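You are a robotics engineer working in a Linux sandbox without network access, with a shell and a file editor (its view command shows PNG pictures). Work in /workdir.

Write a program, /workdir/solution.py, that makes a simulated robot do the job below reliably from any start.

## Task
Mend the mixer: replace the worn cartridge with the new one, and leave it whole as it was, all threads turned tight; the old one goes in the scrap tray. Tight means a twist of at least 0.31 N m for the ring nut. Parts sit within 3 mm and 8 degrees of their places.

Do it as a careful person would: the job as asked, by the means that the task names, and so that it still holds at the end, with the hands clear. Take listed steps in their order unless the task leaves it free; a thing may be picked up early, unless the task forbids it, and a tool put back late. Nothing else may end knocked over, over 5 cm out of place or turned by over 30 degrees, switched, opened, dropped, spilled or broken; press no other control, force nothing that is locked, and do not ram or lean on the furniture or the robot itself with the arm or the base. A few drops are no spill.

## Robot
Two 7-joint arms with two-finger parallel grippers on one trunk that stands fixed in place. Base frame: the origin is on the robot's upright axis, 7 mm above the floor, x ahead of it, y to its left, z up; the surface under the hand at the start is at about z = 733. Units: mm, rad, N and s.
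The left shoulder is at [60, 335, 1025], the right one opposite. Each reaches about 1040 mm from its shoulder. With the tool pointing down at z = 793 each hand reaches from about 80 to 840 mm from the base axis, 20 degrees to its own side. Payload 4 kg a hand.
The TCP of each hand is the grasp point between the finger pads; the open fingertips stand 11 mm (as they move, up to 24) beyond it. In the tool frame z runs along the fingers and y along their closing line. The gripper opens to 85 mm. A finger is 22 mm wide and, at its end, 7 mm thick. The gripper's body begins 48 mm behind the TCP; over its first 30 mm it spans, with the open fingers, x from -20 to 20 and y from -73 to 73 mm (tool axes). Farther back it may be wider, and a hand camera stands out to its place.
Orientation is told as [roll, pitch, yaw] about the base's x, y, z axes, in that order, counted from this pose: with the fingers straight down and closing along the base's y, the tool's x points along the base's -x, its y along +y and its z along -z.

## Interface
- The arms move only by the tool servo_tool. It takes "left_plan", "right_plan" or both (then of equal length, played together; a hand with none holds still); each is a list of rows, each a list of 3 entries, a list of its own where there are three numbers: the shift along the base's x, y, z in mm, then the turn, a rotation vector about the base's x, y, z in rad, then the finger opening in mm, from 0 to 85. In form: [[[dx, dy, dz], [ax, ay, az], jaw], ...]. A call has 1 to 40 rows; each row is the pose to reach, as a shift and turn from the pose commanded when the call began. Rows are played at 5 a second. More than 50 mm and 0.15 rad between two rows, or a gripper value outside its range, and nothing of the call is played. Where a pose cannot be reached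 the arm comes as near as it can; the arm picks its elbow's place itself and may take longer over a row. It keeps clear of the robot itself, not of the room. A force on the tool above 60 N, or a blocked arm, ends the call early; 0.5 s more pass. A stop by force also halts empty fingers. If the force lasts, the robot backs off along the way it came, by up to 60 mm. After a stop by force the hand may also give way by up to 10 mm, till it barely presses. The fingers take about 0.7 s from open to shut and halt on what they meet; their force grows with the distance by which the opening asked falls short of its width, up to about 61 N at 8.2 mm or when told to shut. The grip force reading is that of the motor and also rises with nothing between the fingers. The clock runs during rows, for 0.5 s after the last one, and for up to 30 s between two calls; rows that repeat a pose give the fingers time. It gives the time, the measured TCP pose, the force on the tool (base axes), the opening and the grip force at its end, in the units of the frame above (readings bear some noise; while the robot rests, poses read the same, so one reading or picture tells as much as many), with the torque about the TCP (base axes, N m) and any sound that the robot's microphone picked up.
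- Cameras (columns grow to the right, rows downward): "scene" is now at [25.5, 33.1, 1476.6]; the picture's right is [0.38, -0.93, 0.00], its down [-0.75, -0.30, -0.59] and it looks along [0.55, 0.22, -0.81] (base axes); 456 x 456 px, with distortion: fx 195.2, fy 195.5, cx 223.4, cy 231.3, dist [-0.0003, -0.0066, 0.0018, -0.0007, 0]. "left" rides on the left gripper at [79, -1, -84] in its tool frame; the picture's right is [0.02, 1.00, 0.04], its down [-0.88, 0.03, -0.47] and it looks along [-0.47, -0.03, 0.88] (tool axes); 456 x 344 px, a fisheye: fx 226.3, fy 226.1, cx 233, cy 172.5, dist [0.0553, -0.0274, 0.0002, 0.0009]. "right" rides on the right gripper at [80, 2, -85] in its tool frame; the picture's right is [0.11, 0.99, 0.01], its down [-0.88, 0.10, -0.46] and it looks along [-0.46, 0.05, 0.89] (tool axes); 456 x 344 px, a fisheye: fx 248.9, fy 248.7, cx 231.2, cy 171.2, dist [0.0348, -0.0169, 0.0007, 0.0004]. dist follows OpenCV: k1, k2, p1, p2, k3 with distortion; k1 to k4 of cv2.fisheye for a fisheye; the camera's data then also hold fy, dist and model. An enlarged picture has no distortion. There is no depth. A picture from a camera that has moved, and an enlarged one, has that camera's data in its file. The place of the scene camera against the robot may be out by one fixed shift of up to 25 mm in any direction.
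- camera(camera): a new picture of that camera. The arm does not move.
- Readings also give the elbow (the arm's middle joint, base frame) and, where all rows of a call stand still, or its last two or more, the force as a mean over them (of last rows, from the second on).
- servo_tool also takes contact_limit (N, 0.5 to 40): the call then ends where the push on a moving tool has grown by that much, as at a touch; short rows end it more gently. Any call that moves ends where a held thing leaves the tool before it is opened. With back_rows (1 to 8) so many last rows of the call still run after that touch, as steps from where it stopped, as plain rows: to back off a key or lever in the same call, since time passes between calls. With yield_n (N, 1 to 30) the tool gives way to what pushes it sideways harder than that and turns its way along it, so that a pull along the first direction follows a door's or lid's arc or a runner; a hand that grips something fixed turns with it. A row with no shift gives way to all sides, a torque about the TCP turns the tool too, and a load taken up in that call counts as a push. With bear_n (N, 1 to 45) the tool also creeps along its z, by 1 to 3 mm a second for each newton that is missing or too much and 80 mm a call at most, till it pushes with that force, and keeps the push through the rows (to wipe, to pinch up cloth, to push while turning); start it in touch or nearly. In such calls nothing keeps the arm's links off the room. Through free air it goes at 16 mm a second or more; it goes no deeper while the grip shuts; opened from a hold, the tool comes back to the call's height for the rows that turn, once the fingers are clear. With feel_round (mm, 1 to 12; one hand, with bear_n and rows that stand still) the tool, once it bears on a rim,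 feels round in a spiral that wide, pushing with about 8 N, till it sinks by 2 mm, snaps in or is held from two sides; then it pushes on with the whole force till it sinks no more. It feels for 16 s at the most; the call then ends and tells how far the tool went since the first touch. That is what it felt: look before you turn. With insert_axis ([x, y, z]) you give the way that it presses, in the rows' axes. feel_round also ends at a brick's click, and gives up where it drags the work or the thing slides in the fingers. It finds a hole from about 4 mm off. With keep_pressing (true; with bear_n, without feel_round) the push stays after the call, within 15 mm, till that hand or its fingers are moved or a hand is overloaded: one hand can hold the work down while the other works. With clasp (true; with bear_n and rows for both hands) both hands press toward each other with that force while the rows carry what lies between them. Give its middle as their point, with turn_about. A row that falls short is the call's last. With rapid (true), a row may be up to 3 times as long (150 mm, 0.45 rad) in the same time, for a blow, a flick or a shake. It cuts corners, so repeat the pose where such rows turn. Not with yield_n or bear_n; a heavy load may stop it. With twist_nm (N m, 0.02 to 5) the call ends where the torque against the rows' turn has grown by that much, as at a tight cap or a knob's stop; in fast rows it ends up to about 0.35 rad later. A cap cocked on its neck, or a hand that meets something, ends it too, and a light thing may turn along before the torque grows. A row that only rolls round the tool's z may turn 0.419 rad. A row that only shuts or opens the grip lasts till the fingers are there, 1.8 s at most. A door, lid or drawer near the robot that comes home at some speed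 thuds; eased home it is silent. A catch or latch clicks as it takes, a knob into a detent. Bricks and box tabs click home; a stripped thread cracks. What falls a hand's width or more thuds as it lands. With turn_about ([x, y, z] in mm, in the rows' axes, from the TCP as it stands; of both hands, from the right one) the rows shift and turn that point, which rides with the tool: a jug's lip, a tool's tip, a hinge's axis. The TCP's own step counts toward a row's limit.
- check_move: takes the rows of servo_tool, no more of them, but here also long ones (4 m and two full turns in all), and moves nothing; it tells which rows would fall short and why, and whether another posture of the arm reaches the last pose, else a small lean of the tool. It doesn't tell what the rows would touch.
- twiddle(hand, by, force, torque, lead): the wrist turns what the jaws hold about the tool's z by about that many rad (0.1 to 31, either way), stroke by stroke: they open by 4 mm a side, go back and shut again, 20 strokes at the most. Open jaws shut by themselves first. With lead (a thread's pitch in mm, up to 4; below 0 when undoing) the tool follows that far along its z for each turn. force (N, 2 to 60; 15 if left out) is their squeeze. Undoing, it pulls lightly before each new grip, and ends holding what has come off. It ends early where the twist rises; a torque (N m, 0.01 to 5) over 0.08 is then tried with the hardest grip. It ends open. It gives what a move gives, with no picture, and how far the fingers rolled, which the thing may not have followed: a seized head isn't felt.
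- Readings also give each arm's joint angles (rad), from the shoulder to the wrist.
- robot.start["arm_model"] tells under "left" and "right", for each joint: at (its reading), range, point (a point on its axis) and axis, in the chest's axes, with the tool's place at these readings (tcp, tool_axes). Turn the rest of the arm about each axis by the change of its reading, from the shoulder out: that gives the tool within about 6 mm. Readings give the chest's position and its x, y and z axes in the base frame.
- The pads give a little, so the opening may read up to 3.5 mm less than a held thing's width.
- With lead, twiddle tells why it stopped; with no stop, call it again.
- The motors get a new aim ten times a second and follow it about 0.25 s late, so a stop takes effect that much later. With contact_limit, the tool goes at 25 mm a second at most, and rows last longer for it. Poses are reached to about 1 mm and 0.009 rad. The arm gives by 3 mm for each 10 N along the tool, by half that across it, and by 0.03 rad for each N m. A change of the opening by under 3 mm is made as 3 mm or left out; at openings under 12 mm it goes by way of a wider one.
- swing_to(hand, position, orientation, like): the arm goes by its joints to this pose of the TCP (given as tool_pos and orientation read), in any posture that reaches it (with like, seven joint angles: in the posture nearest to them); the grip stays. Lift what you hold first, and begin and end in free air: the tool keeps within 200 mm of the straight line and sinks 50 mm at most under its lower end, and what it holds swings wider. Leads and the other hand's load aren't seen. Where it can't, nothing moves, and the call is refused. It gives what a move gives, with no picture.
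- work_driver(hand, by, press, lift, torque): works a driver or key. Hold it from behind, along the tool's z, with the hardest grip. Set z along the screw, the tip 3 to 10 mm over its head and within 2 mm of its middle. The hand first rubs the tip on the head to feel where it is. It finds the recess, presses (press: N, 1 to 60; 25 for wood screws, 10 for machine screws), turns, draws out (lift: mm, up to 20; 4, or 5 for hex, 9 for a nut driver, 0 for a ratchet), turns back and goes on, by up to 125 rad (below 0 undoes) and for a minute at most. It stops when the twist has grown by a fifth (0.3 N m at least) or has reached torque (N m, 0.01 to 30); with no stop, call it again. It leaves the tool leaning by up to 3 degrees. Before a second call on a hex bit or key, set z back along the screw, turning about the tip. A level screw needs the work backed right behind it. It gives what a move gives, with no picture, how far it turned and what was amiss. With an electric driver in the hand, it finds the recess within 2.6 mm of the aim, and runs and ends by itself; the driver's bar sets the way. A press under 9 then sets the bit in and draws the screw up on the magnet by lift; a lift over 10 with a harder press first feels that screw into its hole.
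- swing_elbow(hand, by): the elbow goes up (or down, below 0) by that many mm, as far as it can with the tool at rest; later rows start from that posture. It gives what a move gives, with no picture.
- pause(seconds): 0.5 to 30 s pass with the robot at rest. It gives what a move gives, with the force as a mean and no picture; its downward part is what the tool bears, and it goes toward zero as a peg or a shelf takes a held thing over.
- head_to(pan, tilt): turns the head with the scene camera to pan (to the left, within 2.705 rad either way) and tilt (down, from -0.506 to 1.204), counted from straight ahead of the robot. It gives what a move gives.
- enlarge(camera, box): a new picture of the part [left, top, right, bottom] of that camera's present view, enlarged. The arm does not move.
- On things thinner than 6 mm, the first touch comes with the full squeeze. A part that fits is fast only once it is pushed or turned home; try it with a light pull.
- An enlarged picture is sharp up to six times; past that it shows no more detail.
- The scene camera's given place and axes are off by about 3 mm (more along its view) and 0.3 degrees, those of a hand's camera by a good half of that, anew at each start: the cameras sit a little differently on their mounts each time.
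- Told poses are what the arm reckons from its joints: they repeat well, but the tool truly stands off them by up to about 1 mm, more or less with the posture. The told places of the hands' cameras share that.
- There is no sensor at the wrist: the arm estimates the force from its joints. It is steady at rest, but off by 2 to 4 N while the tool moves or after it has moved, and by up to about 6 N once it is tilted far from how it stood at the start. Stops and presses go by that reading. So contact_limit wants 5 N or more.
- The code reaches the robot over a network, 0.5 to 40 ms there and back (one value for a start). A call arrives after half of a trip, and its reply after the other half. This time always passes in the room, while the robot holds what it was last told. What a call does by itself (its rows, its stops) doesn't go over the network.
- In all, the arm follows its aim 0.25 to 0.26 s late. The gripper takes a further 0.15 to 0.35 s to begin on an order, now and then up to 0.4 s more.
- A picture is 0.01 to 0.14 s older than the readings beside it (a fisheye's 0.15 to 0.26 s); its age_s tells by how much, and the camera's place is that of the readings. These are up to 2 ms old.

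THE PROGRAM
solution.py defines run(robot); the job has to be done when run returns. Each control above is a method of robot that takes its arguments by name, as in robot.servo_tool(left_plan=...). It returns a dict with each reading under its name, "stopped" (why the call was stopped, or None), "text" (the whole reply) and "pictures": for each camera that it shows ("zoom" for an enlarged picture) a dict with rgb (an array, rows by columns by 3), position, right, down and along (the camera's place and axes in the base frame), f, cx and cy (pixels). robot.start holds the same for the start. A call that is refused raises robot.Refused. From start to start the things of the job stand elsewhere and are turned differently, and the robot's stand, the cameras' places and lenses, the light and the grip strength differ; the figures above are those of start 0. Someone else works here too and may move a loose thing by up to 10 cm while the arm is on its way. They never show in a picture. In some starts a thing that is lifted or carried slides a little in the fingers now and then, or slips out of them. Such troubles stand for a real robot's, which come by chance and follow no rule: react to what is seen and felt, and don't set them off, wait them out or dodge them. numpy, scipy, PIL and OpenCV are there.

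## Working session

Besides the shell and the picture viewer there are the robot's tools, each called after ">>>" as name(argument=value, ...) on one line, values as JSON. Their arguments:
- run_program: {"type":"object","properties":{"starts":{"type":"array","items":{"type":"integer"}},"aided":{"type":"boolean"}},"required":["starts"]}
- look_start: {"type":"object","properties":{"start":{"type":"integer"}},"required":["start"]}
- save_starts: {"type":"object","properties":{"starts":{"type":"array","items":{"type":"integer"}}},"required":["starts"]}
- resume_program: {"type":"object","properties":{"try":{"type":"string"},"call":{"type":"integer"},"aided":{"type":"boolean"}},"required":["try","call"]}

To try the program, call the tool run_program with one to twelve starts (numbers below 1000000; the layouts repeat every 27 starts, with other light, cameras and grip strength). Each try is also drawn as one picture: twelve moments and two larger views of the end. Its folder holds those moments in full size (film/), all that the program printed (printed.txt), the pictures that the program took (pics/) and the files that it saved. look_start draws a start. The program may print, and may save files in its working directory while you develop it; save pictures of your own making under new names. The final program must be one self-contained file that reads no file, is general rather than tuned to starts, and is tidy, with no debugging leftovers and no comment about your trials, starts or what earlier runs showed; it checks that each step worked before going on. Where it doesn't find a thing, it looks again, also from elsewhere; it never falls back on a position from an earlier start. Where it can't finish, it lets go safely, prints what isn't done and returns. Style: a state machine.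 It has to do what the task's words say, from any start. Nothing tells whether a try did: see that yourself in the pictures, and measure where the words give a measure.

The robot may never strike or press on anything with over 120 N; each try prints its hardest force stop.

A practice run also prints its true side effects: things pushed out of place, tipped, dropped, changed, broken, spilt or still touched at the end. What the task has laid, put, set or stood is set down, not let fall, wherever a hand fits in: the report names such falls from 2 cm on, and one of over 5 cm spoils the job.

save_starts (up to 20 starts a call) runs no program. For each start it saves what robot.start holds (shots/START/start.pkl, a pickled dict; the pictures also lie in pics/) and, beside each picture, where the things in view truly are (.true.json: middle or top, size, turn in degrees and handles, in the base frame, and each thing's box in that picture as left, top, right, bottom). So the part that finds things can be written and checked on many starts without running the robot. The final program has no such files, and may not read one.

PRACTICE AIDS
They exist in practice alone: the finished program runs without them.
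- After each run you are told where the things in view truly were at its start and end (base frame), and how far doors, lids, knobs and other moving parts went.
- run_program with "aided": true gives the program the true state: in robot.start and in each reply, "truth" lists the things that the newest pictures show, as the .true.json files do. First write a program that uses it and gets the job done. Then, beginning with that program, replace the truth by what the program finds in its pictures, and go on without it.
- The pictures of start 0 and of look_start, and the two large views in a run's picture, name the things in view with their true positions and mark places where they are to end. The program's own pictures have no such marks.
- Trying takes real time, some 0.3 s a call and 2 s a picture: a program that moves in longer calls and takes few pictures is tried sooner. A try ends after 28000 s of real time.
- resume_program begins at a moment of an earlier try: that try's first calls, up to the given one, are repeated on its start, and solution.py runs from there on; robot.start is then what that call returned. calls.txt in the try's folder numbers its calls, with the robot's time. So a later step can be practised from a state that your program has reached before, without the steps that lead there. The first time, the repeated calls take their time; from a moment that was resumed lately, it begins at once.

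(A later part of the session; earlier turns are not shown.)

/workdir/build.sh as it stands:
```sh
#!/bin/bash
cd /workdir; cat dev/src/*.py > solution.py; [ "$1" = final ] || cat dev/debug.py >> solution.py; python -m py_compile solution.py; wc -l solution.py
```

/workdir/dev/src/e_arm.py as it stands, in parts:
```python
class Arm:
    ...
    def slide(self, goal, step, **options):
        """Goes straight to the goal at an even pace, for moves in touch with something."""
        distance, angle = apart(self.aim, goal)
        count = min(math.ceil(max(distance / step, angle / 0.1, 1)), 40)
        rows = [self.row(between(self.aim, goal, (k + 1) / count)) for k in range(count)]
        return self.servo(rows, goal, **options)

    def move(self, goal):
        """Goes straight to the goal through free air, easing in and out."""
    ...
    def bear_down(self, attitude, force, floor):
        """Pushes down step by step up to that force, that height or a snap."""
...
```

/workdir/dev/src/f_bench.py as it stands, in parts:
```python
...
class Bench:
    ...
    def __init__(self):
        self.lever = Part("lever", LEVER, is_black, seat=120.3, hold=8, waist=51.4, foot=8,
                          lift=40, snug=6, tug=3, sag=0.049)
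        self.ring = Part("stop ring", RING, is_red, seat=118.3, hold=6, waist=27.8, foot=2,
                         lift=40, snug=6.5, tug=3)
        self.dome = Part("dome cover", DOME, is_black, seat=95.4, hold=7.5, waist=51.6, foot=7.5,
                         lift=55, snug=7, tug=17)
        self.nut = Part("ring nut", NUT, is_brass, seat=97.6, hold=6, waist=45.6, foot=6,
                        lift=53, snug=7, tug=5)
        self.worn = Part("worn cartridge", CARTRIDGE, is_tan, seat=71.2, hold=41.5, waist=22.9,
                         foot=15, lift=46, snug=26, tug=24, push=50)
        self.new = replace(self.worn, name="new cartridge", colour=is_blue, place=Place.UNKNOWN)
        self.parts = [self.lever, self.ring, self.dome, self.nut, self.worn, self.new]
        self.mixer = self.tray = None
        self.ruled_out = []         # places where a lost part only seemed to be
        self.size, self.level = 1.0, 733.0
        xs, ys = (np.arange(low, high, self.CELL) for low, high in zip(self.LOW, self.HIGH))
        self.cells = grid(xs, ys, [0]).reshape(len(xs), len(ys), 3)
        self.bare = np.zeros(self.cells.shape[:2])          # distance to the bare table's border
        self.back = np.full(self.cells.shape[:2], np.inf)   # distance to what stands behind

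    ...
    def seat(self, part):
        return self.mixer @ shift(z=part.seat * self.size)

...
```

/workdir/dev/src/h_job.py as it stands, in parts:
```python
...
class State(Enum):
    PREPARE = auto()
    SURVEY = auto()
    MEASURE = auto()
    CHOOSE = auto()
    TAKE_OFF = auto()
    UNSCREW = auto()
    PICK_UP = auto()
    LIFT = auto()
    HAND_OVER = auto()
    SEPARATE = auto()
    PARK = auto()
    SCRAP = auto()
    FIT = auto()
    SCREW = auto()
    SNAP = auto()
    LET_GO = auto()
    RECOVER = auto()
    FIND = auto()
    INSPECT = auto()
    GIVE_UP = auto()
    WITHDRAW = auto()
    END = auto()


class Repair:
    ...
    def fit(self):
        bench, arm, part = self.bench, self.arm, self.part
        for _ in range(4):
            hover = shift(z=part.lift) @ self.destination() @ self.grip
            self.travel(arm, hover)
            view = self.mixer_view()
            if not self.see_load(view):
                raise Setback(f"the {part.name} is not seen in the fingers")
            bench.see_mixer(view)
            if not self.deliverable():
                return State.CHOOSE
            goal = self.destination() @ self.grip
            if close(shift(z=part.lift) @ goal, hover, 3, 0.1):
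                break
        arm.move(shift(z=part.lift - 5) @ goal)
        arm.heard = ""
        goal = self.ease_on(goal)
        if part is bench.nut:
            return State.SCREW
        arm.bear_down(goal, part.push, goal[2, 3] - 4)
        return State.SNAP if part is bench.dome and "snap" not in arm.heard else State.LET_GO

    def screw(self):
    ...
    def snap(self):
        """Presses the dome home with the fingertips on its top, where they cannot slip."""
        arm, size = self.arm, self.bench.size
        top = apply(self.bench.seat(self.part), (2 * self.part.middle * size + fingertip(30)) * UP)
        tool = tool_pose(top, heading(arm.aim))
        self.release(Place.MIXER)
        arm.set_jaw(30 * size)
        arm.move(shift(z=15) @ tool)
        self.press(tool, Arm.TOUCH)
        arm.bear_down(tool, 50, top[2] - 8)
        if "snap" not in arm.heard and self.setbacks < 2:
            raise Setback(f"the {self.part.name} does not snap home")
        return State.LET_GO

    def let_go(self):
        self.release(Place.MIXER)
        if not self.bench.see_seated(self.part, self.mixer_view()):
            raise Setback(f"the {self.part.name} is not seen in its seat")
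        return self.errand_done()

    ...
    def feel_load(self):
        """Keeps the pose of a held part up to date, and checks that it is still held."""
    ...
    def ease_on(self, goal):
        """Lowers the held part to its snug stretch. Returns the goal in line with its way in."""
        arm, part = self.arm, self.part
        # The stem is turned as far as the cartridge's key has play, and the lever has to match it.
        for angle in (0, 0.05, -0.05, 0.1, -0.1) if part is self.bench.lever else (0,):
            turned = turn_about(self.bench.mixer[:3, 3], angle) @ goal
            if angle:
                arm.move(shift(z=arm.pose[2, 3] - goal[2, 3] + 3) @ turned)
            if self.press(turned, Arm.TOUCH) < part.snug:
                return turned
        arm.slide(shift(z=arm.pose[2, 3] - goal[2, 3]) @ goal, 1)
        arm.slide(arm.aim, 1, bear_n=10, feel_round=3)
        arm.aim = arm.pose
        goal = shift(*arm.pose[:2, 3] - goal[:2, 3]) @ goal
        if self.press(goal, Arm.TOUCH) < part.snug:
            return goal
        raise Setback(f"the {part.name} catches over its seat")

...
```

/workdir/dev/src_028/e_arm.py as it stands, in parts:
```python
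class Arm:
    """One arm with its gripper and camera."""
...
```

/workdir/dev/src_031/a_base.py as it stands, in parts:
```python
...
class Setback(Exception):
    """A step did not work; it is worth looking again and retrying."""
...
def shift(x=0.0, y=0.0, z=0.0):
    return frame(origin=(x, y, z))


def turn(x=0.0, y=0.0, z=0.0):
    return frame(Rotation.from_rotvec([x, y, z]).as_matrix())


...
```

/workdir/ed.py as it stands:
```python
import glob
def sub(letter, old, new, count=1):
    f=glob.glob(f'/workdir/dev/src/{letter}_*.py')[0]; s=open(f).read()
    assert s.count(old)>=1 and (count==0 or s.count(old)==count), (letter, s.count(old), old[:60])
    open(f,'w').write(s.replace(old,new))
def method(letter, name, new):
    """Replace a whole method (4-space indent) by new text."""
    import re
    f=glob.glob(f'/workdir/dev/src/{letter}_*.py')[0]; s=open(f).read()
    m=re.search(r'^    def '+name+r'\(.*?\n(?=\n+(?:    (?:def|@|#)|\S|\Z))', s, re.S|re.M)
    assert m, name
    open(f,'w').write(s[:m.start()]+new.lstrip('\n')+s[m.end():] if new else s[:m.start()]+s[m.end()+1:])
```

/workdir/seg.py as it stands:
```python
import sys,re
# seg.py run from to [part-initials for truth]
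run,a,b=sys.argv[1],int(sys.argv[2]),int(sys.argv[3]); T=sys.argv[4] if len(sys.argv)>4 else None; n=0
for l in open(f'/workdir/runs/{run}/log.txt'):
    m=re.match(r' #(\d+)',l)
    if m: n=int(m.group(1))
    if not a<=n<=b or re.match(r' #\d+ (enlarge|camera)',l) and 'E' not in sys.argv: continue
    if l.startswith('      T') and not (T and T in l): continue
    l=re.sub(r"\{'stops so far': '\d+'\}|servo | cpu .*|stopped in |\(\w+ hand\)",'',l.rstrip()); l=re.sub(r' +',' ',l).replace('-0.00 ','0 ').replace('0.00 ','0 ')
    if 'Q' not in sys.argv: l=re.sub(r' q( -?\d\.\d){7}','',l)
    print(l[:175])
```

```bash
cd /workdir && cat > /tmp/e2.py <<'EOF'
import sys; sys.path.insert(0,'/workdir')
from ed import *
method('h','ease_on','')
sub('f','lift=40, snug=6, tug=3, sag','lift=40, snug=14, tug=3, sag')
sub('h','''        goal = self.ease_on(goal)
        if part is bench.nut:
            return State.SCREW
        arm.bear_down(goal, part.push, goal[2, 3] - 4)
        return State.SNAP if part is bench.dome and "snap" not in arm.heard else State.LET_GO
''','''        if self.press(goal) > part.snug:
            arm.slide(arm.aim, 1, bear_n=10, feel_round=3)
            arm.aim = arm.pose
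            goal[:2, 3] = arm.pose[:2, 3]
            if self.press(goal) > part.snug:
                raise Setback(f"the {part.name} catches over its seat")
        if part is bench.nut:
            return State.SCREW
        arm.bear_down(goal, part.push, goal[2, 3] - 4)
        if part is bench.lever and arm.pose[2, 3] > goal[2, 3] + 5:
            return State.WIGGLE
        return State.SNAP if part is bench.dome and "snap" not in arm.heard else State.LET_GO
''')
sub('h','''    def let_go(self):''','''    def wiggle(self):
        """Turns the lever either way until it sinks onto the stem: the cartridge's key has play."""
        arm, part = self.arm, self.part
        for angle in (0.05, -0.05, 0.1, -0.1):
            goal = self.bench.seat(part) @ turn(z=angle) @ self.grip
            arm.move(shift(z=part.snug + 2) @ goal)
            arm.bear_down(goal, part.push, goal[2, 3] - 4)
            if arm.pose[2, 3] < goal[2, 3] + 5:
                return State.LET_GO
        raise Setback("the lever does not go onto the stem")

    def let_go(self):''')
sub('h','''    SNAP = auto()
''','''    SNAP = auto()
    WIGGLE = auto()
''')
method('h','press','''
    def press(self, goal):
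        """Lowers the hand to the goal until it meets something. Returns how far over it that is."""
        self.arm.slide(shift(z=-6.2) @ goal, 4, contact_limit=Arm.TOUCH)
        short = self.arm.pose[2, 3] - goal[2, 3]
        if self.arm.pose[2, 3] - self.arm.aim[2, 3] > 1:
            self.arm.slide(shift(z=short) @ goal, 5)
        self.feel_load()
        return short
''')
sub('h','self.press(tool, Arm.TOUCH)','self.press(tool)')
sub('h','self.press(goal, Arm.TOUCH)','self.press(goal)',0)
EOF
python /tmp/e2.py && ./build.sh && cat dev/t_s.py | head -30
```

```text
2118 solution.py
from t_torque import *
class R: start=S
a=G['Arm'](R,'left')
for pos in [(685,127.5,880),(690,70,875)]:
  b=np.arctan2(pos[1]-330,pos[0]-60)
  for lean in (0,0.3,0.6,0.9): print(lean,[round(a.strength(G['tool_pose'](pos,b+np.pi+dy,-lean))) for dy in (-0.8,-0.4,0,0.4,0.8)])
B=G['Bench'](); P=G['Planner'](B,[a,G['Arm'](R,'right')])
for m in [(692,124),(698,66),(632,-103),(649,429)]:
  B.mixer=G['upright']((*m,740),-1.55); B.level=740
  for tug in (24,33,42,51):
    arm,g=P.handling(B.worn,G['Place'].MIXER,tug); t=B.seat(B.worn)@g; print(m,tug,arm.side,'lean',round(np.pi-G['tilt'](t),2),-t[:3,2],'cam',t[:3,0],round(arm.strength(t)))
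```

```bash
cd /workdir/dev && time python t_s.py
```

```text
0 [15, 15, 15, 15, 15]
0.3 [22, 23, 22, 20, 18]
0.6 [31, 33, 29, 24, 19]
0.9 [43, 44, 34, 25, 20]
0 [12, 12, 12, 12, 12]
0.3 [18, 19, 19, 17, 15]
0.6 [26, 28, 25, 21, 17]
0.9 [36, 38, 31, 23, 17]
(692, 124) 24 left lean 0.45 [-0.23  0.37  0.9 ] cam [ 0.47 -0.77  0.43] 26
(692, 124) 33 left lean 0.6 [-0.41  0.39  0.83] cam [ 0.6  -0.57  0.56] 33
(692, 124) 42 left lean 0.9 [-0.41  0.67  0.62] cam [ 0.32 -0.53  0.78] 46
(692, 124) 51 left lean 1.05 [-0.45  0.74  0.5 ] cam [ 0.26 -0.43  0.87] 54
(698, 66) 24 left lean 0.45 [-0.31  0.3   0.9 ] cam [ 0.65 -0.62  0.43] 23
(698, 66) 33 left lean 0.75 [-0.35  0.58  0.73] cam [ 0.38 -0.63  0.68] 33
(698, 66) 42 left lean 1.05 [-0.45  0.74  0.5 ] cam [ 0.26 -0.43  0.87] 46
(698, 66) 51 left lean 1.05 [-0.45  0.74  0.5 ] cam [ 0.26 -0.43  0.87] 46
(632, -103) 24 right lean 0.15 [-0.04 -0.15  0.99] cam [-0.24 -0.96 -0.15] 24
(632, -103) 33 right lean 0.45 [-0.1  -0.42  0.9 ] cam [-0.21 -0.87 -0.43] 34
(632, -103) 42 right lean 0.6 [-0.27 -0.49  0.83] cam [-0.4  -0.72 -0.56] 44
(632, -103) 51 right lean 0.75 [-0.33 -0.6   0.73] cam [-0.35 -0.64 -0.68] 54
(649, 429) 24 left lean 0.15 [-0.04  0.14  0.99] cam [ 0.28 -0.95  0.15] 24
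(649, 429) 33 left lean 0.3 [-0.26  0.14  0.96] cam [ 0.84 -0.46  0.3 ] 33
(649, 429) 42 left lean 0.6 [-0.41  0.39  0.83] cam [ 0.6  -0.57  0.56] 46
(649, 429) 51 left lean 0.75 [-0.49  0.47  0.73] cam [ 0.53 -0.51  0.68] 55
real	0m5.952s
user	0m5.656s
sys	0m0.168s
```

>>> run_program(starts=[82,89,108,116,111,112,113,114,115,117,118,119], aided=true)

```text
start 82: the program ran to its end; ended at 469 s after 321 calls; force stops 0; side effects: none; picture: runs/032_start82/film.png
truly, at the start (base frame, mm): new cartridge middle [731.0, 19.0, 783.0], turned -36.0 degrees; mixer lever middle [691.0, 154.0, 880.0], turned -87.0 degrees; dome cover middle [692.0, 124.0, 852.0], turned -87.0 degrees; scrap tray top [699.0, -256.0, 752.0], turned -137.0 degrees
truly, at the end (base frame, mm): new cartridge middle [731.0, 19.0, 783.0], turned -36.0 degrees; stop ring middle [581.0, 20.0, 752.0], turned -87.0 degrees; mixer lever middle [559.0, 151.0, 763.0], turned -87.0 degrees; ring nut middle [561.0, 280.0, 754.0], turned -44.0 degrees; dome cover middle [660.0, 301.0, 758.0], turned -87.0 degrees; worn cartridge middle [692.0, 122.0, 860.0], turned -89.0 degrees; scrap tray top [699.0, -256.0, 752.0], turned -137.0 degrees
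Not done: putting the worn cartridge in the scrap

start 89: the program ran to its end; ended at 648 s after 417 calls; force stops 0; side effects: none; picture: runs/032_start89/film.png
truly, at the start (base frame, mm): new cartridge middle [511.0, 18.0, 772.0], turned -30.0 degrees; mixer lever middle [726.0, 202.0, 869.0], turned -97.0 degrees; dome cover middle [723.0, 171.0, 841.0], turned -97.0 degrees; scrap tray top [766.0, -161.0, 740.0], turned -125.0 degrees
truly, at the end (base frame, mm): mixer lever middle [727.0, 202.0, 869.0], turned -97.0 degrees; dome cover middle [723.0, 171.0, 841.0], turned -97.0 degrees; worn cartridge middle [766.0, -161.0, 776.0], turned -97.0 degrees; scrap tray top [766.0, -161.0, 740.0], turned -125.0 degrees
mended

start 108: the program ran to its end; ended at 624 s after 395 calls; force stops 0; side effects: none; picture: runs/032_start108/film.png
truly, at the start (base frame, mm): new cartridge middle [726.0, 388.0, 769.0], turned -31.0 degrees; mixer lever middle [646.0, 460.0, 868.0], turned -84.0 degrees; dome cover middle [649.0, 429.0, 840.0], turned -84.0 degrees; scrap tray top [511.0, 220.0, 737.0], turned -85.0 degrees; scrap tray middle [511.0, 220.0, 746.0], turned -85.0 degrees
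truly, at the end (base frame, mm): new cartridge middle [649.0, 427.0, 841.0], turned -84.0 degrees; stop ring middle [649.0, 428.0, 857.0], turned -84.0 degrees; mixer lever middle [646.0, 459.0, 868.0], turned -84.0 degrees; dome cover middle [649.0, 429.0, 840.0], turned -84.0 degrees; worn cartridge middle [512.0, 219.0, 773.0], turned -83.0 degrees; scrap tray top [511.0, 220.0, 737.0], turned -85.0 degrees
mended

start 116: the program ran to its end; ended at 628 s after 396 calls; force stops 0; side effects: none; picture: runs/032_start116/film.png
truly, at the start (base frame, mm): new cartridge middle [511.0, 18.0, 772.0], turned -30.0 degrees; mixer lever middle [726.0, 202.0, 868.0], turned -97.0 degrees; dome cover middle [723.0, 171.0, 841.0], turned -97.0 degrees; scrap tray top [766.0, -161.0, 740.0], turned -125.0 degrees
truly, at the end (base frame, mm): mixer lever middle [727.0, 201.0, 868.0], turned -97.0 degrees; dome cover middle [723.0, 171.0, 841.0], turned -97.0 degrees; worn cartridge middle [767.0, -163.0, 776.0], turned -81.0 degrees; scrap tray top [766.0, -161.0, 740.0], turned -125.0 degrees
mended

start 111: the program ran to its end; ended at 856 s after 546 calls; force stops 0; side effects: none; picture: runs/032_start111/film.png
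truly, at the start (base frame, mm): new cartridge middle [571.0, -33.0, 778.0], turned 13.0 degrees; mixer lever middle [701.0, 96.0, 874.0], turned -96.0 degrees; dome cover middle [698.0, 66.0, 847.0], turned -96.0 degrees; scrap tray top [581.0, -167.0, 747.0], turned -170.0 degrees; scrap tray middle [581.0, -167.0, 756.0], turned -170.0 degrees
truly, at the end (base frame, mm): new cartridge middle [698.0, 65.0, 848.0], turned -96.0 degrees; stop ring middle [698.0, 66.0, 863.0], turned -96.0 degrees; mixer lever middle [701.0, 96.0, 875.0], turned -96.0 degrees; ring nut middle [698.0, 66.0, 845.0], turned 130.0 degrees; dome cover middle [698.0, 66.0, 847.0], turned -96.0 degrees; worn cartridge middle [577.0, -165.0, 782.0], turned -81.0 degrees; scrap tray top [581.0, -167.0, 747.0], turned -170.0 degrees
mended

start 112: the program ran to its end; ended at 624 s after 386 calls; force stops 0; side effects: none; picture: runs/032_start112/film.png
truly, at the start (base frame, mm): new cartridge middle [698.0, 134.0, 779.0], turned 69.0 degrees; mixer lever middle [600.0, 260.0, 874.0], turned -91.0 degrees; dome cover middle [600.0, 230.0, 847.0], turned -91.0 degrees; scrap tray top [642.0, 12.0, 748.0], turned -172.0 degrees; scrap tray middle [642.0, 12.0, 759.0], turned -172.0 degrees
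truly, at the end (base frame, mm): new cartridge middle [600.0, 229.0, 848.0], turned -90.0 degrees; stop ring middle [600.0, 230.0, 863.0], turned -90.0 degrees; mixer lever middle [600.0, 260.0, 874.0], turned -90.0 degrees; ring nut middle [600.0, 230.0, 845.0], turned -129.0 degrees; dome cover middle [600.0, 230.0, 847.0], turned -91.0 degrees; worn cartridge middle [642.0, 10.0, 783.0], turned -121.0 degrees; scrap tray top [643.0, 11.0, 748.0], turned -172.0 degrees
mended

start 113: the program ran to its end; ended at 729 s after 462 calls; force stops 0; side effects: none; picture: runs/032_start113/film.png
truly, at the start (base frame, mm): new cartridge middle [501.0, 117.0, 770.0], turned -125.0 degrees; mixer lever middle [638.0, 78.0, 867.0], turned -95.0 degrees; dome cover middle [635.0, 48.0, 839.0], turned -95.0 degrees; scrap tray top [511.0, -147.0, 739.0], turned 48.0 degrees; scrap tray middle [511.0, -147.0, 749.0], turned 48.0 degrees
truly, at the end (base frame, mm): new cartridge middle [635.0, 46.0, 840.0], turned -95.0 degrees; stop ring middle [635.0, 48.0, 855.0], turned -176.0 degrees; mixer lever middle [638.0, 78.0, 867.0], turned -95.0 degrees; ring nut middle [635.0, 48.0, 837.0], turned -154.0 degrees; dome cover middle [635.0, 48.0, 839.0], turned -96.0 degrees; worn cartridge middle [512.0, -148.0, 774.0], turned -125.0 degrees; scrap tray top [511.0, -147.0, 739.0], turned 48.0 degrees
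mended

start 114: the program ran to its end; ended at 980 s after 550 calls; force stops 0; side effects: none; picture: runs/032_start114/film.png
truly, at the start (base frame, mm): mixer lever middle [628.0, -72.0, 870.0], turned -84.0 degrees; dome cover middle [632.0, -103.0, 842.0], turned -84.0 degrees; scrap tray top [692.0, -292.0, 738.0], turned -44.0 degrees; scrap tray middle [692.0, -292.0, 747.0], turned -44.0 degrees
truly, at the end (base frame, mm): stop ring middle [632.0, -103.0, 858.0], turned -84.0 degrees; mixer lever middle [629.0, -72.0, 870.0], turned -84.0 degrees; dome cover middle [632.0, -103.0, 842.0], turned -85.0 degrees; worn cartridge middle [694.0, -293.0, 774.0], turned -38.0 degrees; scrap tray top [692.0, -292.0, 738.0], turned -44.0 degrees
mended

start 115: the program ran to its end; ended at 640 s after 397 calls; force stops 0; side effects: none; picture: runs/032_start115/film.png
truly, at the start (base frame, mm): new cartridge middle [544.0, -267.0, 783.0], turned -64.0 degrees; mixer lever middle [666.0, -293.0, 884.0], turned -84.0 degrees; dome cover middle [669.0, -324.0, 855.0], turned -84.0 degrees; scrap tray top [633.0, -523.0, 749.0], turned -65.0 degrees; scrap tray middle [633.0, -523.0, 759.0], turned -65.0 degrees
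truly, at the end (base frame, mm): new cartridge middle [670.0, -326.0, 856.0], turned -84.0 degrees; mixer lever middle [667.0, -292.0, 884.0], turned -84.0 degrees; dome cover middle [669.0, -324.0, 855.0], turned -84.0 degrees; worn cartridge middle [635.0, -525.0, 786.0], turned -39.0 degrees; scrap tray top [633.0, -523.0, 749.0], turned -65.0 degrees; scrap tray middle [633.0, -523.0, 759.0], turned -65.0 degrees
mended

start 117: the program ran to its end; ended at 561 s after 363 calls; force stops 0; side effects: none; picture: runs/032_start117/film.png
truly, at the start (base frame, mm): new cartridge middle [475.0, 128.0, 776.0], turned -49.0 degrees; mixer lever middle [627.0, 143.0, 874.0], turned -92.0 degrees; dome cover middle [626.0, 112.0, 846.0], turned -92.0 degrees; scrap tray top [529.0, -93.0, 744.0], turned -111.0 degrees; scrap tray middle [529.0, -93.0, 754.0], turned -111.0 degrees
truly, at the end (base frame, mm): new cartridge middle [626.0, 110.0, 848.0], turned -93.0 degrees; stop ring middle [626.0, 112.0, 863.0], turned -92.0 degrees; mixer lever middle [628.0, 143.0, 874.0], turned -93.0 degrees; ring nut middle [626.0, 112.0, 844.0], turned 157.0 degrees; dome cover middle [626.0, 112.0, 846.0], turned -92.0 degrees; worn cartridge middle [530.0, -97.0, 780.0], turned -92.0 degrees; scrap tray top [529.0, -93.0, 744.0], turned -111.0 degrees
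mended

start 118: the program ran to its end; ended at 585 s after 366 calls; force stops 0; side effects: none; picture: runs/032_start118/film.png
truly, at the start (base frame, mm): new cartridge middle [604.0, 321.0, 779.0], turned 75.0 degrees; mixer lever middle [686.0, 381.0, 879.0], turned -93.0 degrees; dome cover middle [684.0, 349.0, 850.0], turned -93.0 degrees; scrap tray top [722.0, 159.0, 746.0], turned -125.0 degrees
truly, at the end (base frame, mm): stop ring middle [684.0, 350.0, 867.0], turned -93.0 degrees; mixer lever middle [686.0, 381.0, 879.0], turned -94.0 degrees; ring nut middle [684.0, 349.0, 848.0], turned -162.0 degrees; dome cover middle [684.0, 349.0, 850.0], turned -93.0 degrees; worn cartridge middle [724.0, 159.0, 783.0], turned -48.0 degrees; scrap tray top [722.0, 159.0, 746.0], turned -125.0 degrees
mended

start 119: the program ran to its end; ended at 627 s after 398 calls; force stops 0; side effects: none; picture: runs/032_start119/film.png
truly, at the start (base frame, mm): new cartridge middle [624.0, 5.0, 776.0], turned 127.0 degrees; mixer lever middle [636.0, 112.0, 874.0], turned -94.0 degrees; dome cover middle [633.0, 82.0, 846.0], turned -94.0 degrees; scrap tray top [481.0, -77.0, 745.0], turned 80.0 degrees; scrap tray middle [481.0, -77.0, 755.0], turned 80.0 degrees
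truly, at the end (base frame, mm): new cartridge middle [633.0, 80.0, 848.0], turned -95.0 degrees; mixer lever middle [636.0, 112.0, 874.0], turned -95.0 degrees; ring nut middle [633.0, 82.0, 844.0], turned -108.0 degrees; dome cover middle [633.0, 82.0, 846.0], turned -95.0 degrees; worn cartridge middle [483.0, -78.0, 780.0], turned -94.0 degrees; scrap tray top [481.0, -77.0, 745.0], turned 80.0 degrees
mended
```

```bash
cd /workdir && python story.py 032; grep -n "^==" runs/032_start82/log.txt | sed -n '/worn/,$p' | cut -c1-70 | head -30; cat pulls.py
```

```text
032_start108 Tz0.62 [PICK_UP: ~ is not seen where it should be@345] insp@356(508,540,748, 0)
032_start111 Tz0.65
032_start112 Tz0.79
032_start113 Tz0.65 [FIT: stopped in row 3 (left hand): held thing left tool; c@351] insp@361(480,42,739, 0) [FIT: stopped in row 12 (left hand): held thing left tool; @382] insp@398(571,33,739, 0)
032_start114 [PARK: stopped in row 7 (right hand): held thing left tool;@41] insp@52(488,-310,749, 180) HAND@73 insp@114(395,-136,749, 180) HAND@136 insp@177(433,-235,749, 0) Tz0.79
032_start115 Tz0.69
032_start116 Tz0.60
032_start117 Tz0.62
032_start118 [PICK_UP: ~ is not seen where it should be@204] insp@218(533,280,749, 0) Tz0.69
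032_start119 Tz0.61
032_start82 
032_start89 Tz0.75
250:== choose worn cartridge call 143 t 237.6 cpu 32 size 0.9818 level
251:== take_off worn cartridge call 143 t 237.6 cpu 32 size 0.9818 lev
261:== lift worn cartridge call 150 t 252.0 cpu 33 size 0.9818 level 7
294:== take_off worn cartridge call 173 t 279.1 cpu 33 size 0.9818 lev
304:== lift worn cartridge call 181 t 289.5 cpu 34 size 0.9818 level 7
333:== take_off worn cartridge call 204 t 317.8 cpu 34 size 0.9818 lev
343:== lift worn cartridge call 212 t 329.0 cpu 36 size 0.9818 level 7
376:== take_off worn cartridge call 235 t 356.1 cpu 36 size 0.9818 lev
384:== lift worn cartridge call 240 t 364.2 cpu 38 size 0.9818 level 7
416:== take_off worn cartridge call 263 t 391.3 cpu 38 size 0.9818 lev
424:== lift worn cartridge call 268 t 399.0 cpu 40 size 0.9818 level 7
457:== take_off worn cartridge call 291 t 426.1 cpu 40 size 0.9818 lev
465:== lift worn cartridge call 296 t 433.9 cpu 42 size 0.9818 level 7
496:== give_up worn cartridge call 319 t 461.2 cpu 42 size 0.9818 leve
497:== withdraw worn cartridge call 319 t 461.2 cpu 42 size 0.9818 lev
import sys,re,glob
# pulls.py part RUN...
part=sys.argv[1]
for R in sys.argv[2:]:
  for d in sorted(glob.glob(f'runs/{R}*')):
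    out=[];on=False;z0=0
    for l in open(d+'/log.txt'):
        m=re.match(r' #(\d+) servo (\w).*-> (\S+) (\S+) (\S+) \| (\S+) (\S+) \S+ F \S+ \S+ (\S+)',l)
        if l.startswith('=='):
            on=l.startswith('== lift '+part) and last.startswith(('== take_off','== unscrew')); last=l
            if on: out.append(f"{chr(10)+'   ' if out else ''}@{n} r{((x-60)**2+(y-(330 if s=='l' else -330))**2)**.5:.0f} lean{lean:.2f}:"); z0=z
        if m:
            n,s=m.group(1,2); x,y,z,r,lean,F=map(float,m.groups()[2:])
            if on: out.append(f"{z-z0:.0f}{'S' if 'STOP' in l else ''}"+(f'({-F:.0f}N)' if F<-5 else ''))
    print(d[5:].replace('start',''),*out)
```

```bash
cd /workdir && python pulls.py worn 032 | cut -c1-220; python seg.py 032_start82 211 264 "T worn" Q | grep -v "fit see\|likelier" | cut -c1-175
```

```text
032_108 @152 r597 lean0.15: 2S 2 3(9N) 7(8N) 9(10N) 13(10N) 16(10N) 20(8N) 25 27 30 33 31 44
032_111 @164 r683 lean0.45: 0S 0 0(6N) 0(11N) 0(17N) 0(18N) 0(22N) 0(24N) 0(24N) 0 0 0(9N) 1(15N) 1(20N) 1(23N) 1(23N) 1(23N) 1(22N) 1 1 47 
   @195 r678 lean0.75: 0S 0 0(7N) 0(13N) 0(16N) 0(21N) 0(24N) 0(30N) 0(34N) 0(7N) 1(10N) 1(14N) 1(17N) 1(21N) 1(25N) 1(28N) 1(32N) 2(35N) 2(7N) 2 48 
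   @226 r677 lean1.05: 0S 0 0(12N) 0(18N) 0(20N) 0(22N) 0(24N) 0(25N) 1(25N) 1 1 1(8N) 1(12N) 1(14N) 1(17N) 1(18N) 1(18N) 1(19N) 1 2 48 
   @254 r675 lean1.05: 0S 0 0(14N) 0(17N) 0(19N) 0(20N) 1(22N) 1(21N) 1(21N) 1(5N) 1(9N) 1(13N) 1(18N) 1(20N) 2(24N) 2(29N) 2(33N) 3(37N) 3(7N) 3 48 
   @282 r674 lean1.05: 0S 0(6N) 0(13N) 0(18N) 0(20N) 0(19N) 1(21N) 1(21N) 1(21N) 0(7N) 1(11N) 1(16N) 1(19N) 1(23N) 2(26N) 2(31N) 2(35N) 4(38N) 15(29N) 35 39 45
032_112 @163 r549 lean0.00: 0S 0(9N) 1(14N) 4(14N) 8(15N) 10(15N) 13(15N) 16(16N) 25 27 30 33 33 46
032_113 @167 r637 lean0.31: 0S 0 0(12N) 1(17N) 3(18N) 7(19N) 10(20N) 13(20N) 16(19N) 33 33 46
032_114 @322 r613 lean-0.15: 46 45
032_115 @163 r608 lean-0.15: 0S 0(6N) 0(13N) 2(16N) 5(16N) 8(16N) 11(16N) 14(16N) 31 31 35 37 46
032_116 @179 r675 lean0.45: 46 46
032_117 @150 r605 lean0.15: 4S 3 8(5N) 10(5N) 14(5N) 17 20 24 27 30 33 31 45
032_118 @147 r621 lean0.15: 46 45
032_119 @166 r622 lean0.30: 12S 11(5N) 14(8N) 19 21(6N) 25 28 30 33 29 42
032_82 @150 r659 lean0.45: 0S 0(7N) 0(14N) 0(17N) 0(23N) 0(26N) 0(26N) 0(27N) 0(28N) 0 0(6N) 1(10N) 1(14N) 1(18N) 1(21N) 1(22N) 1(22N) 1(22N) 1 1 47 
   @181 r654 lean0.60: 0S 0 0(11N) 0(16N) 0(21N) 0(26N) 0(31N) 0(33N) 0(32N) 0 0(8N) 1(12N) 1(14N) 1(17N) 1(22N) 1(26N) 1(29N) 1(30N) 2 2 48 
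   @212 r652 lean0.90: 0S 0 0(12N) 0(18N) 0(21N) 0(24N) 0(25N) 0(24N) 1(27N) 0 0 1(8N) 1(14N) 1(17N) 1(19N) 1(20N) 1(21N) 1(22N) 1 2 48 
   @240 r651 lean1.05: 0S 0(6N) 0(12N) 0(18N) 0(19N) 1(21N) 1(21N) 1(21N) 1(22N) 1(6N) 1 1(10N) 1(13N) 1(15N) 1(16N) 1(17N) 1(16N) 1(16N) 1 1 48 
   @268 r651 lean1.05: 0S 0(8N) 0(16N) 0(20N) 0(22N) 0(24N) 1(24N) 1(26N) 1(26N) 1(9N) 1(11N) 1(16N) 1(21N) 1(22N) 1(24N) 1(26N) 1(26N) 2(25N) 2(8N) 2 48 
   @296 r652 lean1.05: 0S 0(8N) 0(16N) 0(20N) 1(23N) 1(25N) 1(26N) 1(27N) 1(27N) 1 1(8N) 1(11N) 1(17N) 1(19N) 1(21N) 1(22N) 1(22N) 1(22N) 1 1 47
032_89 @181 r673 lean0.45: 0S 0 0(10N) 0(16N) 2(20N) 5(21N) 8(20N) 11(19N) 14(19N) 31 31 33 33 47
 #211 l t327.3 8x[-0.0 -0.1 -39.3|0 0 0.00|38] {'contact_limit': 10} -> 683.1 136.9 878.3 | -0.002 0.901 2.156 F -2.8 -0.4 1.0 Tz 0.25 gap 38.0 q -0.7 1.3 -1.3 1.7 1.2 0.4 0.1
 #212 l t329.0 2x[0.0 0.0 0.0|0 0 0.00|0] -> 683.2 137.5 878.4 | -0.003 0.901 2.154 F -0.7 1.4 0.8 Tz -0.34 gap 22.1 q -0.7 1.3 -1.3 1.7 1.2 0.4 0.1
== lift worn cartridge call 212 t 329.0
 #213 l t330.1 10x[0.0 0.0 46.0|0 0 0.00|0] {'contact_limit': 6.0} -> 683.2 137.4 878.5 | -0.003 0.895 2.156 F -2.2 1.5 0.8 Tz -0.39 gap 22.1 q -0.7 1.3 -1.3 1.7 1.2 0.4 0.1 S
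 #214 l t331.3 3x[-0.4 0.3 3.0|0 0 0.00|0] -> 683.2 137.5 878.5 | 0.000 0.899 2.157 F 1.3 -2.0 -4.2 Tz 0.45 gap 22.1 q -0.7 1.3 -1.3 1.7 1.2 0.4 0.1
 #215 l t332.4 3x[0.3 -0.4 3.0|0 0 0.00|0] -> 683.3 137.5 878.6 | 0.004 0.895 2.161 F -1.6 -0.5 -12.3 Tz 0.25 gap 22.1 q -0.7 1.3 -1.3 1.7 1.2 0.4 0.1
 #216 l t333.6 3x[-0.3 -0.1 3.0|0 0 0.00|0] -> 683.2 137.4 878.7 | 0.002 0.895 2.163 F 1.8 -1.6 -17.7 Tz 0.06 gap 22.1 q -0.7 1.3 -1.3 1.7 1.2 0.4 0.1
 #217 l t334.7 3x[0.4 -0.3 3.0|0 0 -0.00|0] -> 683.3 137.4 878.8 | 0.005 0.892 2.166 F 0.0 -2.0 -20.9 Tz 0.17 gap 22.1 q -0.7 1.3 -1.3 1.7 1.2 0.4 0.1
 T worn cartridge [693.0, 122.0, 856.0] -87.0 1 [820.0, 891.0]
 #218 l t335.8 3x[0.0 -0.4 3.0|0 0 -0.00|0] -> 683.4 137.4 878.9 | 0.007 0.890 2.170 F 2.5 -3.9 -23.9 Tz 0.29 gap 22.1 q -0.7 1.3 -1.3 1.7 1.2 0.4 0.1
 T worn cartridge [693.0, 122.0, 856.0] -87.0 2 [820.0, 891.0]
 #219 l t337.0 3x[0.5 -0.8 3.0|0 -0.01 -0.00|0] -> 683.1 137.4 878.8 | 0.004 0.890 2.164 F 4.4 -5.4 -24.7 Tz 0.31 gap 22.1 q -0.7 1.3 -1.3 1.7 1.2 0.4 0.1
 T worn cartridge [693.0, 122.0, 856.0] -87.0 1 [820.0, 892.0]
 #220 l t338.3 3x[0.9 -1.1 3.0|0 -0.01 -0.00|0] -> 683.0 137.4 878.9 | 0.000 0.887 2.161 F 4.4 -5.5 -24.4 Tz 0.06 gap 22.1 q -0.7 1.3 -1.3 1.7 1.2 0.4 0.1
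 T worn cartridge [693.0, 123.0, 856.0] -87.0 1 [820.0, 892.0]
 #221 l t339.5 3x[0.9 -1.1 3.0|-0.01 -0.01 -0.00|0] -> 683.0 137.4 879.0 | 0.000 0.883 2.161 F 5.1 -6.3 -26.6 Tz 0.28 gap 22.1 q -0.7 1.3 -1.3 1.7 1.2 0.4 0.1
 #222 l t340.6 3x[-2.3 3.9 -23.5|0.02 0.03 0.00|0] -> 682.7 137.8 878.9 | 0.002 0.899 2.162 F -5.3 -0.7 -1.7 Tz 0.16 gap 22.1 q -0.7 1.3 -1.3 1.7 1.2 0.4 0.1
 #223 swing l t341.7 -> 683.0 137.8 878.9 | 0.005 0.897 2.166 F -5.7 1.2 -0.4 Tz -0.19 gap 22.1 q -0.7 1.3 -1.4 1.7 1.3 0.5 0.1
 #224 l t342.8 3x[-1.1 0.2 3.0|0 0 -0.00|0] -> 683.0 137.8 878.9 | 0.007 0.897 2.168 F -0.6 -1.8 -4.4 Tz 0.4 gap 22.1 q -0.7 1.3 -1.4 1.7 1.3 0.5 0.1
 #225 l t344.0 3x[-0.1 -0.4 3.0|0 0 -0.00|0] -> 682.9 137.8 879.0 | 0.005 0.898 2.167 F 1.1 0.7 -8.1 Tz -0.12 gap 22.1 q -0.7 1.3 -1.4 1.7 1.3 0.5 0.1
 #226 l t345.1 3x[0.2 0.1 3.0|0 0 -0.00|0] -> 682.9 137.7 879.1 | 0.003 0.896 2.162 F 1.1 -1.1 -13.6 Tz 0.53 gap 22.1 q -0.7 1.3 -1.4 1.7 1.3 0.5 0.1
 #227 l t346.2 3x[0.2 -0.2 3.0|0 0 0.00|0] -> 682.9 137.6 879.2 | 0.000 0.894 2.161 F 2.2 -1.9 -17.4 Tz 0.53 gap 22.1 q -0.7 1.3 -1.4 1.7 1.3 0.5 0.1
 #228 l t347.4 3x[0.4 -0.4 3.0|0 0 -0.00|0] -> 682.7 137.5 879.3 | -0.004 0.893 2.159 F 4.0 -3.6 -19.1 Tz 0.4 gap 22.1 q -0.7 1.3 -1.4 1.7 1.3 0.5 0.0
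 T worn cartridge [693.0, 123.0, 856.0] -87.0 1 [821.0, 892.0]
 #229 l t348.5 3x[0.8 -0.7 3.0|-0.01 0 -0.00|0] -> 682.6 137.4 879.4 | 0.000 0.890 2.159 F 4.3 -4.2 -20.3 Tz 0.49 gap 22.1 q -0.7 1.3 -1.4 1.7 1.3 0.5 0.1
 #230 l t349.7 3x[0.9 -0.8 3.0|-0.01 0 0.00|0] -> 682.6 137.4 879.6 | 0.000 0.885 2.157 F 5.8 -4.7 -20.7 Tz -0.03 gap 22.1 q -0.7 1.3 -1.4 1.7 1.3 0.5 0.0
 #231 l t350.8 3x[1.2 -0.9 3.0|-0.01 -0.01 0.00|0] -> 682.5 137.5 879.7 | -0.002 0.887 2.155 F 6.3 -6.9 -22.4 Tz 0.31 gap 22.1 q -0.7 1.3 -1.4 1.7 1.3 0.5 0.0
 T worn cartridge [692.0, 123.0, 856.0] -87.0 1 [821.0, 892.0]
 #232 l t352.1 3x[-2.9 3.2 -23.3|0.03 0.03 0.00|0] -> 682.4 137.7 879.5 | 0.002 0.899 2.162 F -3.2 0.9 0.5 Tz -0.09 gap 22.1 q -0.7 1.3 -1.4 1.7 1.3 0.5 0.0
 T worn cartridge [692.0, 123.0, 857.0] -87.0 1 [821.0, 892.0]
 #233 swing l t353.2 -> 682.5 137.7 879.5 | 0.007 0.902 2.166 F -2.2 0.4 1.4 Tz -0.05 gap 22.1 q -0.7 1.3 -1.3 1.7 1.2 0.4 0.1
 T worn cartridge [693.0, 123.0, 857.0] -87.0 1 [821.0, 892.0]
PRINT The worn cartridge sits too tight for this grip.
 #234 l t354.6 2x[0.0 0.0 0.0|0 0 0.00|38] -> 682.4 137.3 880.0 | 0.007 0.902 2.166 F -1.7 0.1 1.0 Tz 0.04 gap 38.0 q -0.7 1.3 -1.3 1.7 1.2 0.4 0.1
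 #235 l t356.1 5x[0.0 0.0 46.0|0 0 0.00|38] -> 682.4 137.4 926.1 | 0.007 0.901 2.166 F -1.2 -1.0 1.0 Tz 0.01 gap 38.0 q -0.7 1.2 -1.4 1.7 1.1 0.5 0.1
== take_off worn cartridge call 235 t 356.1
 #236 l t358.1 3x[-0.2 1.1 -4.4|-0.13 -0.08 -0.01|38] -> 682.0 138.4 921.3 | 0.007 1.053 2.159 F -1.7 -0.6 -0.4 Tz 0.15 gap 38.0 q -0.7 1.3 -1.4 1.7 1.2 0.3 0.2
 #238 l t360.1 3x[0.3 -0.0 -5.0|0 0 -0.00|38] -> 682.1 138.3 916.5 | 0.007 1.053 2.161 F -1.6 -0.8 0.4 Tz 0.17 gap 38.0 q -0.7 1.3 -1.4 1.7 1.2 0.3 0.2
 #239 l t362.6 8x[0.2 0.1 -39.5|0 0 -0.00|38] {'contact_limit': 10} -> 682.8 138.6 876.7 | 0.005 1.051 2.159 F -1.2 -1.3 -0.1 Tz 0.15 gap 38.0 q -0.7 1.4 -1.3 1.7 1.3 0.2 0.1
 #240 l t364.2 2x[0.0 0.0 0.0|0 0 0.00|0] -> 682.6 138.5 876.9 | 0.007 1.052 2.158 F -0.6 -1.6 -0.1 Tz 0.3 gap 22.4 q -0.7 1.4 -1.3 1.7 1.3 0.2 0.1
== lift worn cartridge call 240 t 364.2
 #241 l t365.2 10x[0.0 0.0 46.0|0 0 0.00|0] {'contact_limit': 6.0} -> 682.6 138.4 876.9 | 0.007 1.049 2.159 F -0.1 -1.7 -0.1 Tz 0.37 gap 22.4 q -0.7 1.4 -1.3 1.7 1.3 0.2 0.1 S
 #242 l t366.4 3x[-0.0 -0.3 3.0|0 0 -0.00|0] -> 682.7 138.3 877.0 | 0.002 1.049 2.152 F -1.5 -1.5 -5.8 Tz 0.54 gap 22.4 q -0.7 1.4 -1.3 1.7 1.3 0.3 0.1
 #243 l t367.5 3x[-0.3 -0.3 3.0|0 0 0.00|0] -> 682.8 138.2 877.1 | 0.002 1.047 2.148 F -3.2 -0.3 -12.4 Tz -0.17 gap 22.4 q -0.7 1.4 -1.3 1.7 1.3 0.3 0.2
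 T worn cartridge [693.0, 122.0, 857.0] -88.0 1 [821.0, 892.0]
 #244 l t368.7 3x[-0.6 -0.1 3.0|0 0 0.00|0] -> 682.9 138.1 877.2 | 0.002 1.044 2.149 F 0.4 -3.0 -18.4 Tz 0.42 gap 22.4 q -0.7 1.4 -1.3 1.7 1.3 0.3 0.2
 T worn cartridge [693.0, 122.0, 857.0] -88.0 1 [821.0, 893.0]
 #245 l t369.9 3x[0.1 -0.6 3.0|0 0 0.00|0] -> 683.0 138.1 877.4 | 0.000 1.042 2.150 F 4.0 -2.2 -19.0 Tz -0.36 gap 22.4 q -0.7 1.4 -1.3 1.7 1.3 0.3 0.1
 #246 l t371.0 3x[0.8 -0.4 3.0|0 0 0.00|0] -> 683.0 138.0 877.5 | -0.002 1.037 2.152 F 4.0 -4.0 -21.2 Tz 0.32 gap 22.4 q -0.7 1.4 -1.3 1.7 1.3 0.3 0.1
 T worn cartridge [693.0, 122.0, 857.0] -87.0 1 [821.0, 893.0]
 #247 l t372.2 3x[0.8 -0.8 3.0|-0.01 0 -0.00|0] -> 682.9 138.0 877.6 | -0.003 1.035 2.150 F 4.0 -4.5 -20.8 Tz -0.08 gap 22.4 q -0.7 1.4 -1.3 1.7 1.3 0.3 0.1
 #248 l t373.3 3x[0.8 -0.9 3.0|-0.01 0 -0.00|0] -> 682.8 138.1 877.6 | -0.002 1.035 2.150 F 4.7 -5.4 -21.3 Tz 0.24 gap 22.4 q -0.7 1.4 -1.3 1.7 1.3 0.3 0.1
 T worn cartridge [693.0, 123.0, 857.0] -88.0 1 [821.0, 893.0]
 #249 l t374.5 3x[0.9 -1.1 3.0|-0.01 -0.01 -0.00|0] -> 682.8 138.2 877.7 | 0.002 1.036 2.152 F 5.3 -5.6 -21.8 Tz 0.24 gap 22.4 q -0.7 1.4 -1.3 1.7 1.3 0.3 0.1
 #250 l t375.6 3x[-2.3 4.3 -23.2|0.04 0.02 -0.00|0] -> 682.8 138.4 877.6 | 0.002 1.044 2.152 F -3.6 0.5 -5.6 Tz 0.36 gap 22.4 q -0.7 1.4 -1.3 1.7 1.3 0.3 0.2
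 #251 swing l t376.7 -> 682.8 138.4 877.6 | 0.000 1.046 2.150 F -3.8 1.4 0.7 Tz -0.26 gap 22.4 q -0.7 1.4 -1.4 1.7 1.4 0.3 0.1
 #252 l t377.8 3x[-0.8 0.3 3.0|0 0 0.00|0] -> 682.9 138.4 877.6 | 0.002 1.047 2.151 F -2.0 -0.4 -4.6 Tz 0.45 gap 22.4 q -0.7 1.4 -1.4 1.7 1.4 0.3 0.1
 #253 l t378.9 3x[-0.4 -0.1 3.0|0 0 0.00|0] -> 682.8 138.4 877.6 | 0.000 1.047 2.151 F 1.1 -1.0 -9.5 Tz 0.36 gap 22.4 q -0.7 1.4 -1.4 1.7 1.4 0.3 0.1
 T worn cartridge [693.0, 123.0, 857.0] -88.0 1 [822.0, 893.0]
 #254 l t380.1 3x[0.2 -0.2 3.0|0 0 0.00|0] -> 682.9 138.4 877.7 | 0.000 1.046 2.150 F 2.4 -1.0 -12.6 Tz -0.22 gap 22.4 q -0.7 1.4 -1.4 1.7 1.4 0.3 0.1
 #255 l t381.2 3x[0.5 -0.2 3.0|0 0 0.00|0] -> 682.9 138.3 877.8 | 0.000 1.042 2.150 F 2.9 -2.9 -14.6 Tz 0.31 gap 22.4 q -0.7 1.4 -1.4 1.7 1.4 0.3 0.1
 #256 l t382.4 3x[0.6 -0.6 3.0|0 0 0.00|0] -> 682.8 138.3 877.9 | 0.000 1.041 2.148 F 4.5 -3.6 -16.5 Tz 0.35 gap 22.4 q -0.7 1.4 -1.4 1.7 1.4 0.3 0.1
 #257 l t383.5 3x[0.9 -0.7 3.0|-0.01 0 0.00|0] -> 682.7 138.1 878.1 | -0.003 1.037 2.145 F 4.6 -5.2 -17.1 Tz 0.38 gap 22.4 q -0.7 1.4 -1.4 1.7 1.4 0.3 0.1
 T worn cartridge [692.0, 123.0, 857.0] -88.0 1 [822.0, 893.0]
 #258 l t384.7 3x[0.9 -1.0 3.0|-0.01 0 0.00|0] -> 682.8 138.1 878.3 | 0.000 1.033 2.150 F 4.1 -4.3 -16.1 Tz -0.27 gap 22.4 q -0.7 1.4 -1.4 1.7 1.4 0.3 0.1
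 #259 l t385.8 3x[0.8 -0.9 3.0|-0.01 -0.01 0.00|0] -> 682.6 138.3 878.3 | -0.002 1.037 2.150 F 4.5 -4.6 -15.5 Tz -0.09 gap 22.4 q -0.7 1.4 -1.4 1.7 1.4 0.3 0.1
 T worn cartridge [692.0, 123.0, 858.0] -88.0 1 [822.0, 893.0]
 #260 l t386.9 3x[-3.0 3.5 -23.4|0.04 0.02 -0.01|0] -> 682.6 138.5 878.3 | 0.002 1.044 2.152 F -3.1 1.1 -0.3 Tz 0.27 gap 22.4 q -0.7 1.4 -1.4 1.7 1.4 0.3 0.1
 #261 swing l t388.2 -> 682.5 138.5 878.2 | 0.000 1.049 2.152 F -2.1 1.0 0.8 Tz -0.17 gap 22.4 q -0.7 1.4 -1.3 1.7 1.3 0.3 0.1
PRINT The worn cartridge sits too tight for this grip.
 #262 l t389.8 2x[0.0 0.0 0.0|0 0 0.00|38] -> 682.5 138.5 878.2 | 0.000 1.049 2.152 F -0.8 1.7 -0.6 Tz -0.2 gap 38.0 q -0.7 1.4 -1.3 1.7 1.3 0.3 0.1
 #263 l t391.3 5x[0.0 0.0 46.0|0 0 0.00|38] -> 682.8 138.5 924.6 | 0.000 1.049 2.152 F -1.4 0.3 0.1 Tz -0.03 gap 38.0 q -0.7 1.3 -1.4 1.7 1.2 0.3 0.1
== take_off worn cartridge call 263 t 391.3
 #264 l t393.2 2x[0.1 0.5 -2.7|0 0 -0.01|38] -> 682.5 138.6 921.7 | -0.012 1.054 2.131 F -1.6 -0.2 0.0 Tz 0.12 gap 38.0 q -0.7 1.4 -1.4 1.7 1.2 0.4 0.2
```

```bash
cd /workdir && cat dev/t_torque.py
```

```text
import sys,re,glob,pickle; sys.path.insert(0,'/workdir/dev')
from off import *
from scipy.optimize import least_squares
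G=load_src(); shift,turn,frame,inv,apply=[G[k] for k in 'shift turn frame inv apply'.split()]
S=pickle.load(open(sorted(glob.glob('/workdir/shots/*/start.pkl'))[0],'rb')); M=S['arm_model']['left']
def fk(q):
    pose=shift(*S['chest position']); P=[];A=[]
    for p,a,at,x in zip(M['point'],M['axis'],M['at'],q):
        P.append(apply(pose,p)); A.append(pose[:3,:3]@np.array(a))
        pose=pose@shift(*p)@turn(*np.multiply(a,x-at))@inv(shift(*p))
    return np.array(P),np.array(A),pose@frame(np.transpose(M['tool_axes']),M['tcp'])
def ik(T,q0,w=20):
    f=lambda q:(lambda t:np.r_[t[:3,3]-T[:3,3],300*G['turn_between'](t,T),w*(q-q0)])(fk(q)[2])
    return least_squares(f,q0).x
MASS=np.array([1.377,1.164,1.164,0.93,0.678,0.678,0.5])
def torques(q,mg=1.1):
    P,A,T=fk(q); ends=np.vstack([P[1:],P[6]+60*T[:3,2]]); C=np.vstack([(P+ends)/2,T[:3,3]-95*T[:3,2]]); m=np.append(MASS,mg)*9.81
    arm=lambda i,p: np.cross(p-P[i],[0,0,1])@A[i]/1000
    return np.array([(arm(i,C[i:])*m[i:]).sum() for i in range(7)]), np.array([arm(i,T[:3,3]) for i in range(7)])
if __name__=='__main__':
    print(np.array(M['point']),np.array(M['range']).T,sep='\n')
    for run,calls in [('031_start82',[158,181,204,227,265,291,316,404,429]),('031_start116',[45,108]),('031_start89',[86])]:
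        for l in open(f'/workdir/runs/{run}/log.txt'):
            m=re.match(r' #(\d+) servo l.*-> (.*) \| (.*) F (.*) Tz.* q ((?:\S+ ){7})',l)
            if m and int(m.group(1)) in calls:
                p,o,F,q=[np.array(list(map(float,g.split()))) for g in m.groups()[1:]]
                T=frame(G['Rotation'].from_euler('xyz',o).as_matrix(),p)@turn(y=np.pi); q=ik(T,q)
                g,j=torques(q); print(m.group(1),F[2],o[1],'q',q[:6],'tau',(g-F[2]*j)[1:6].round(1))
```

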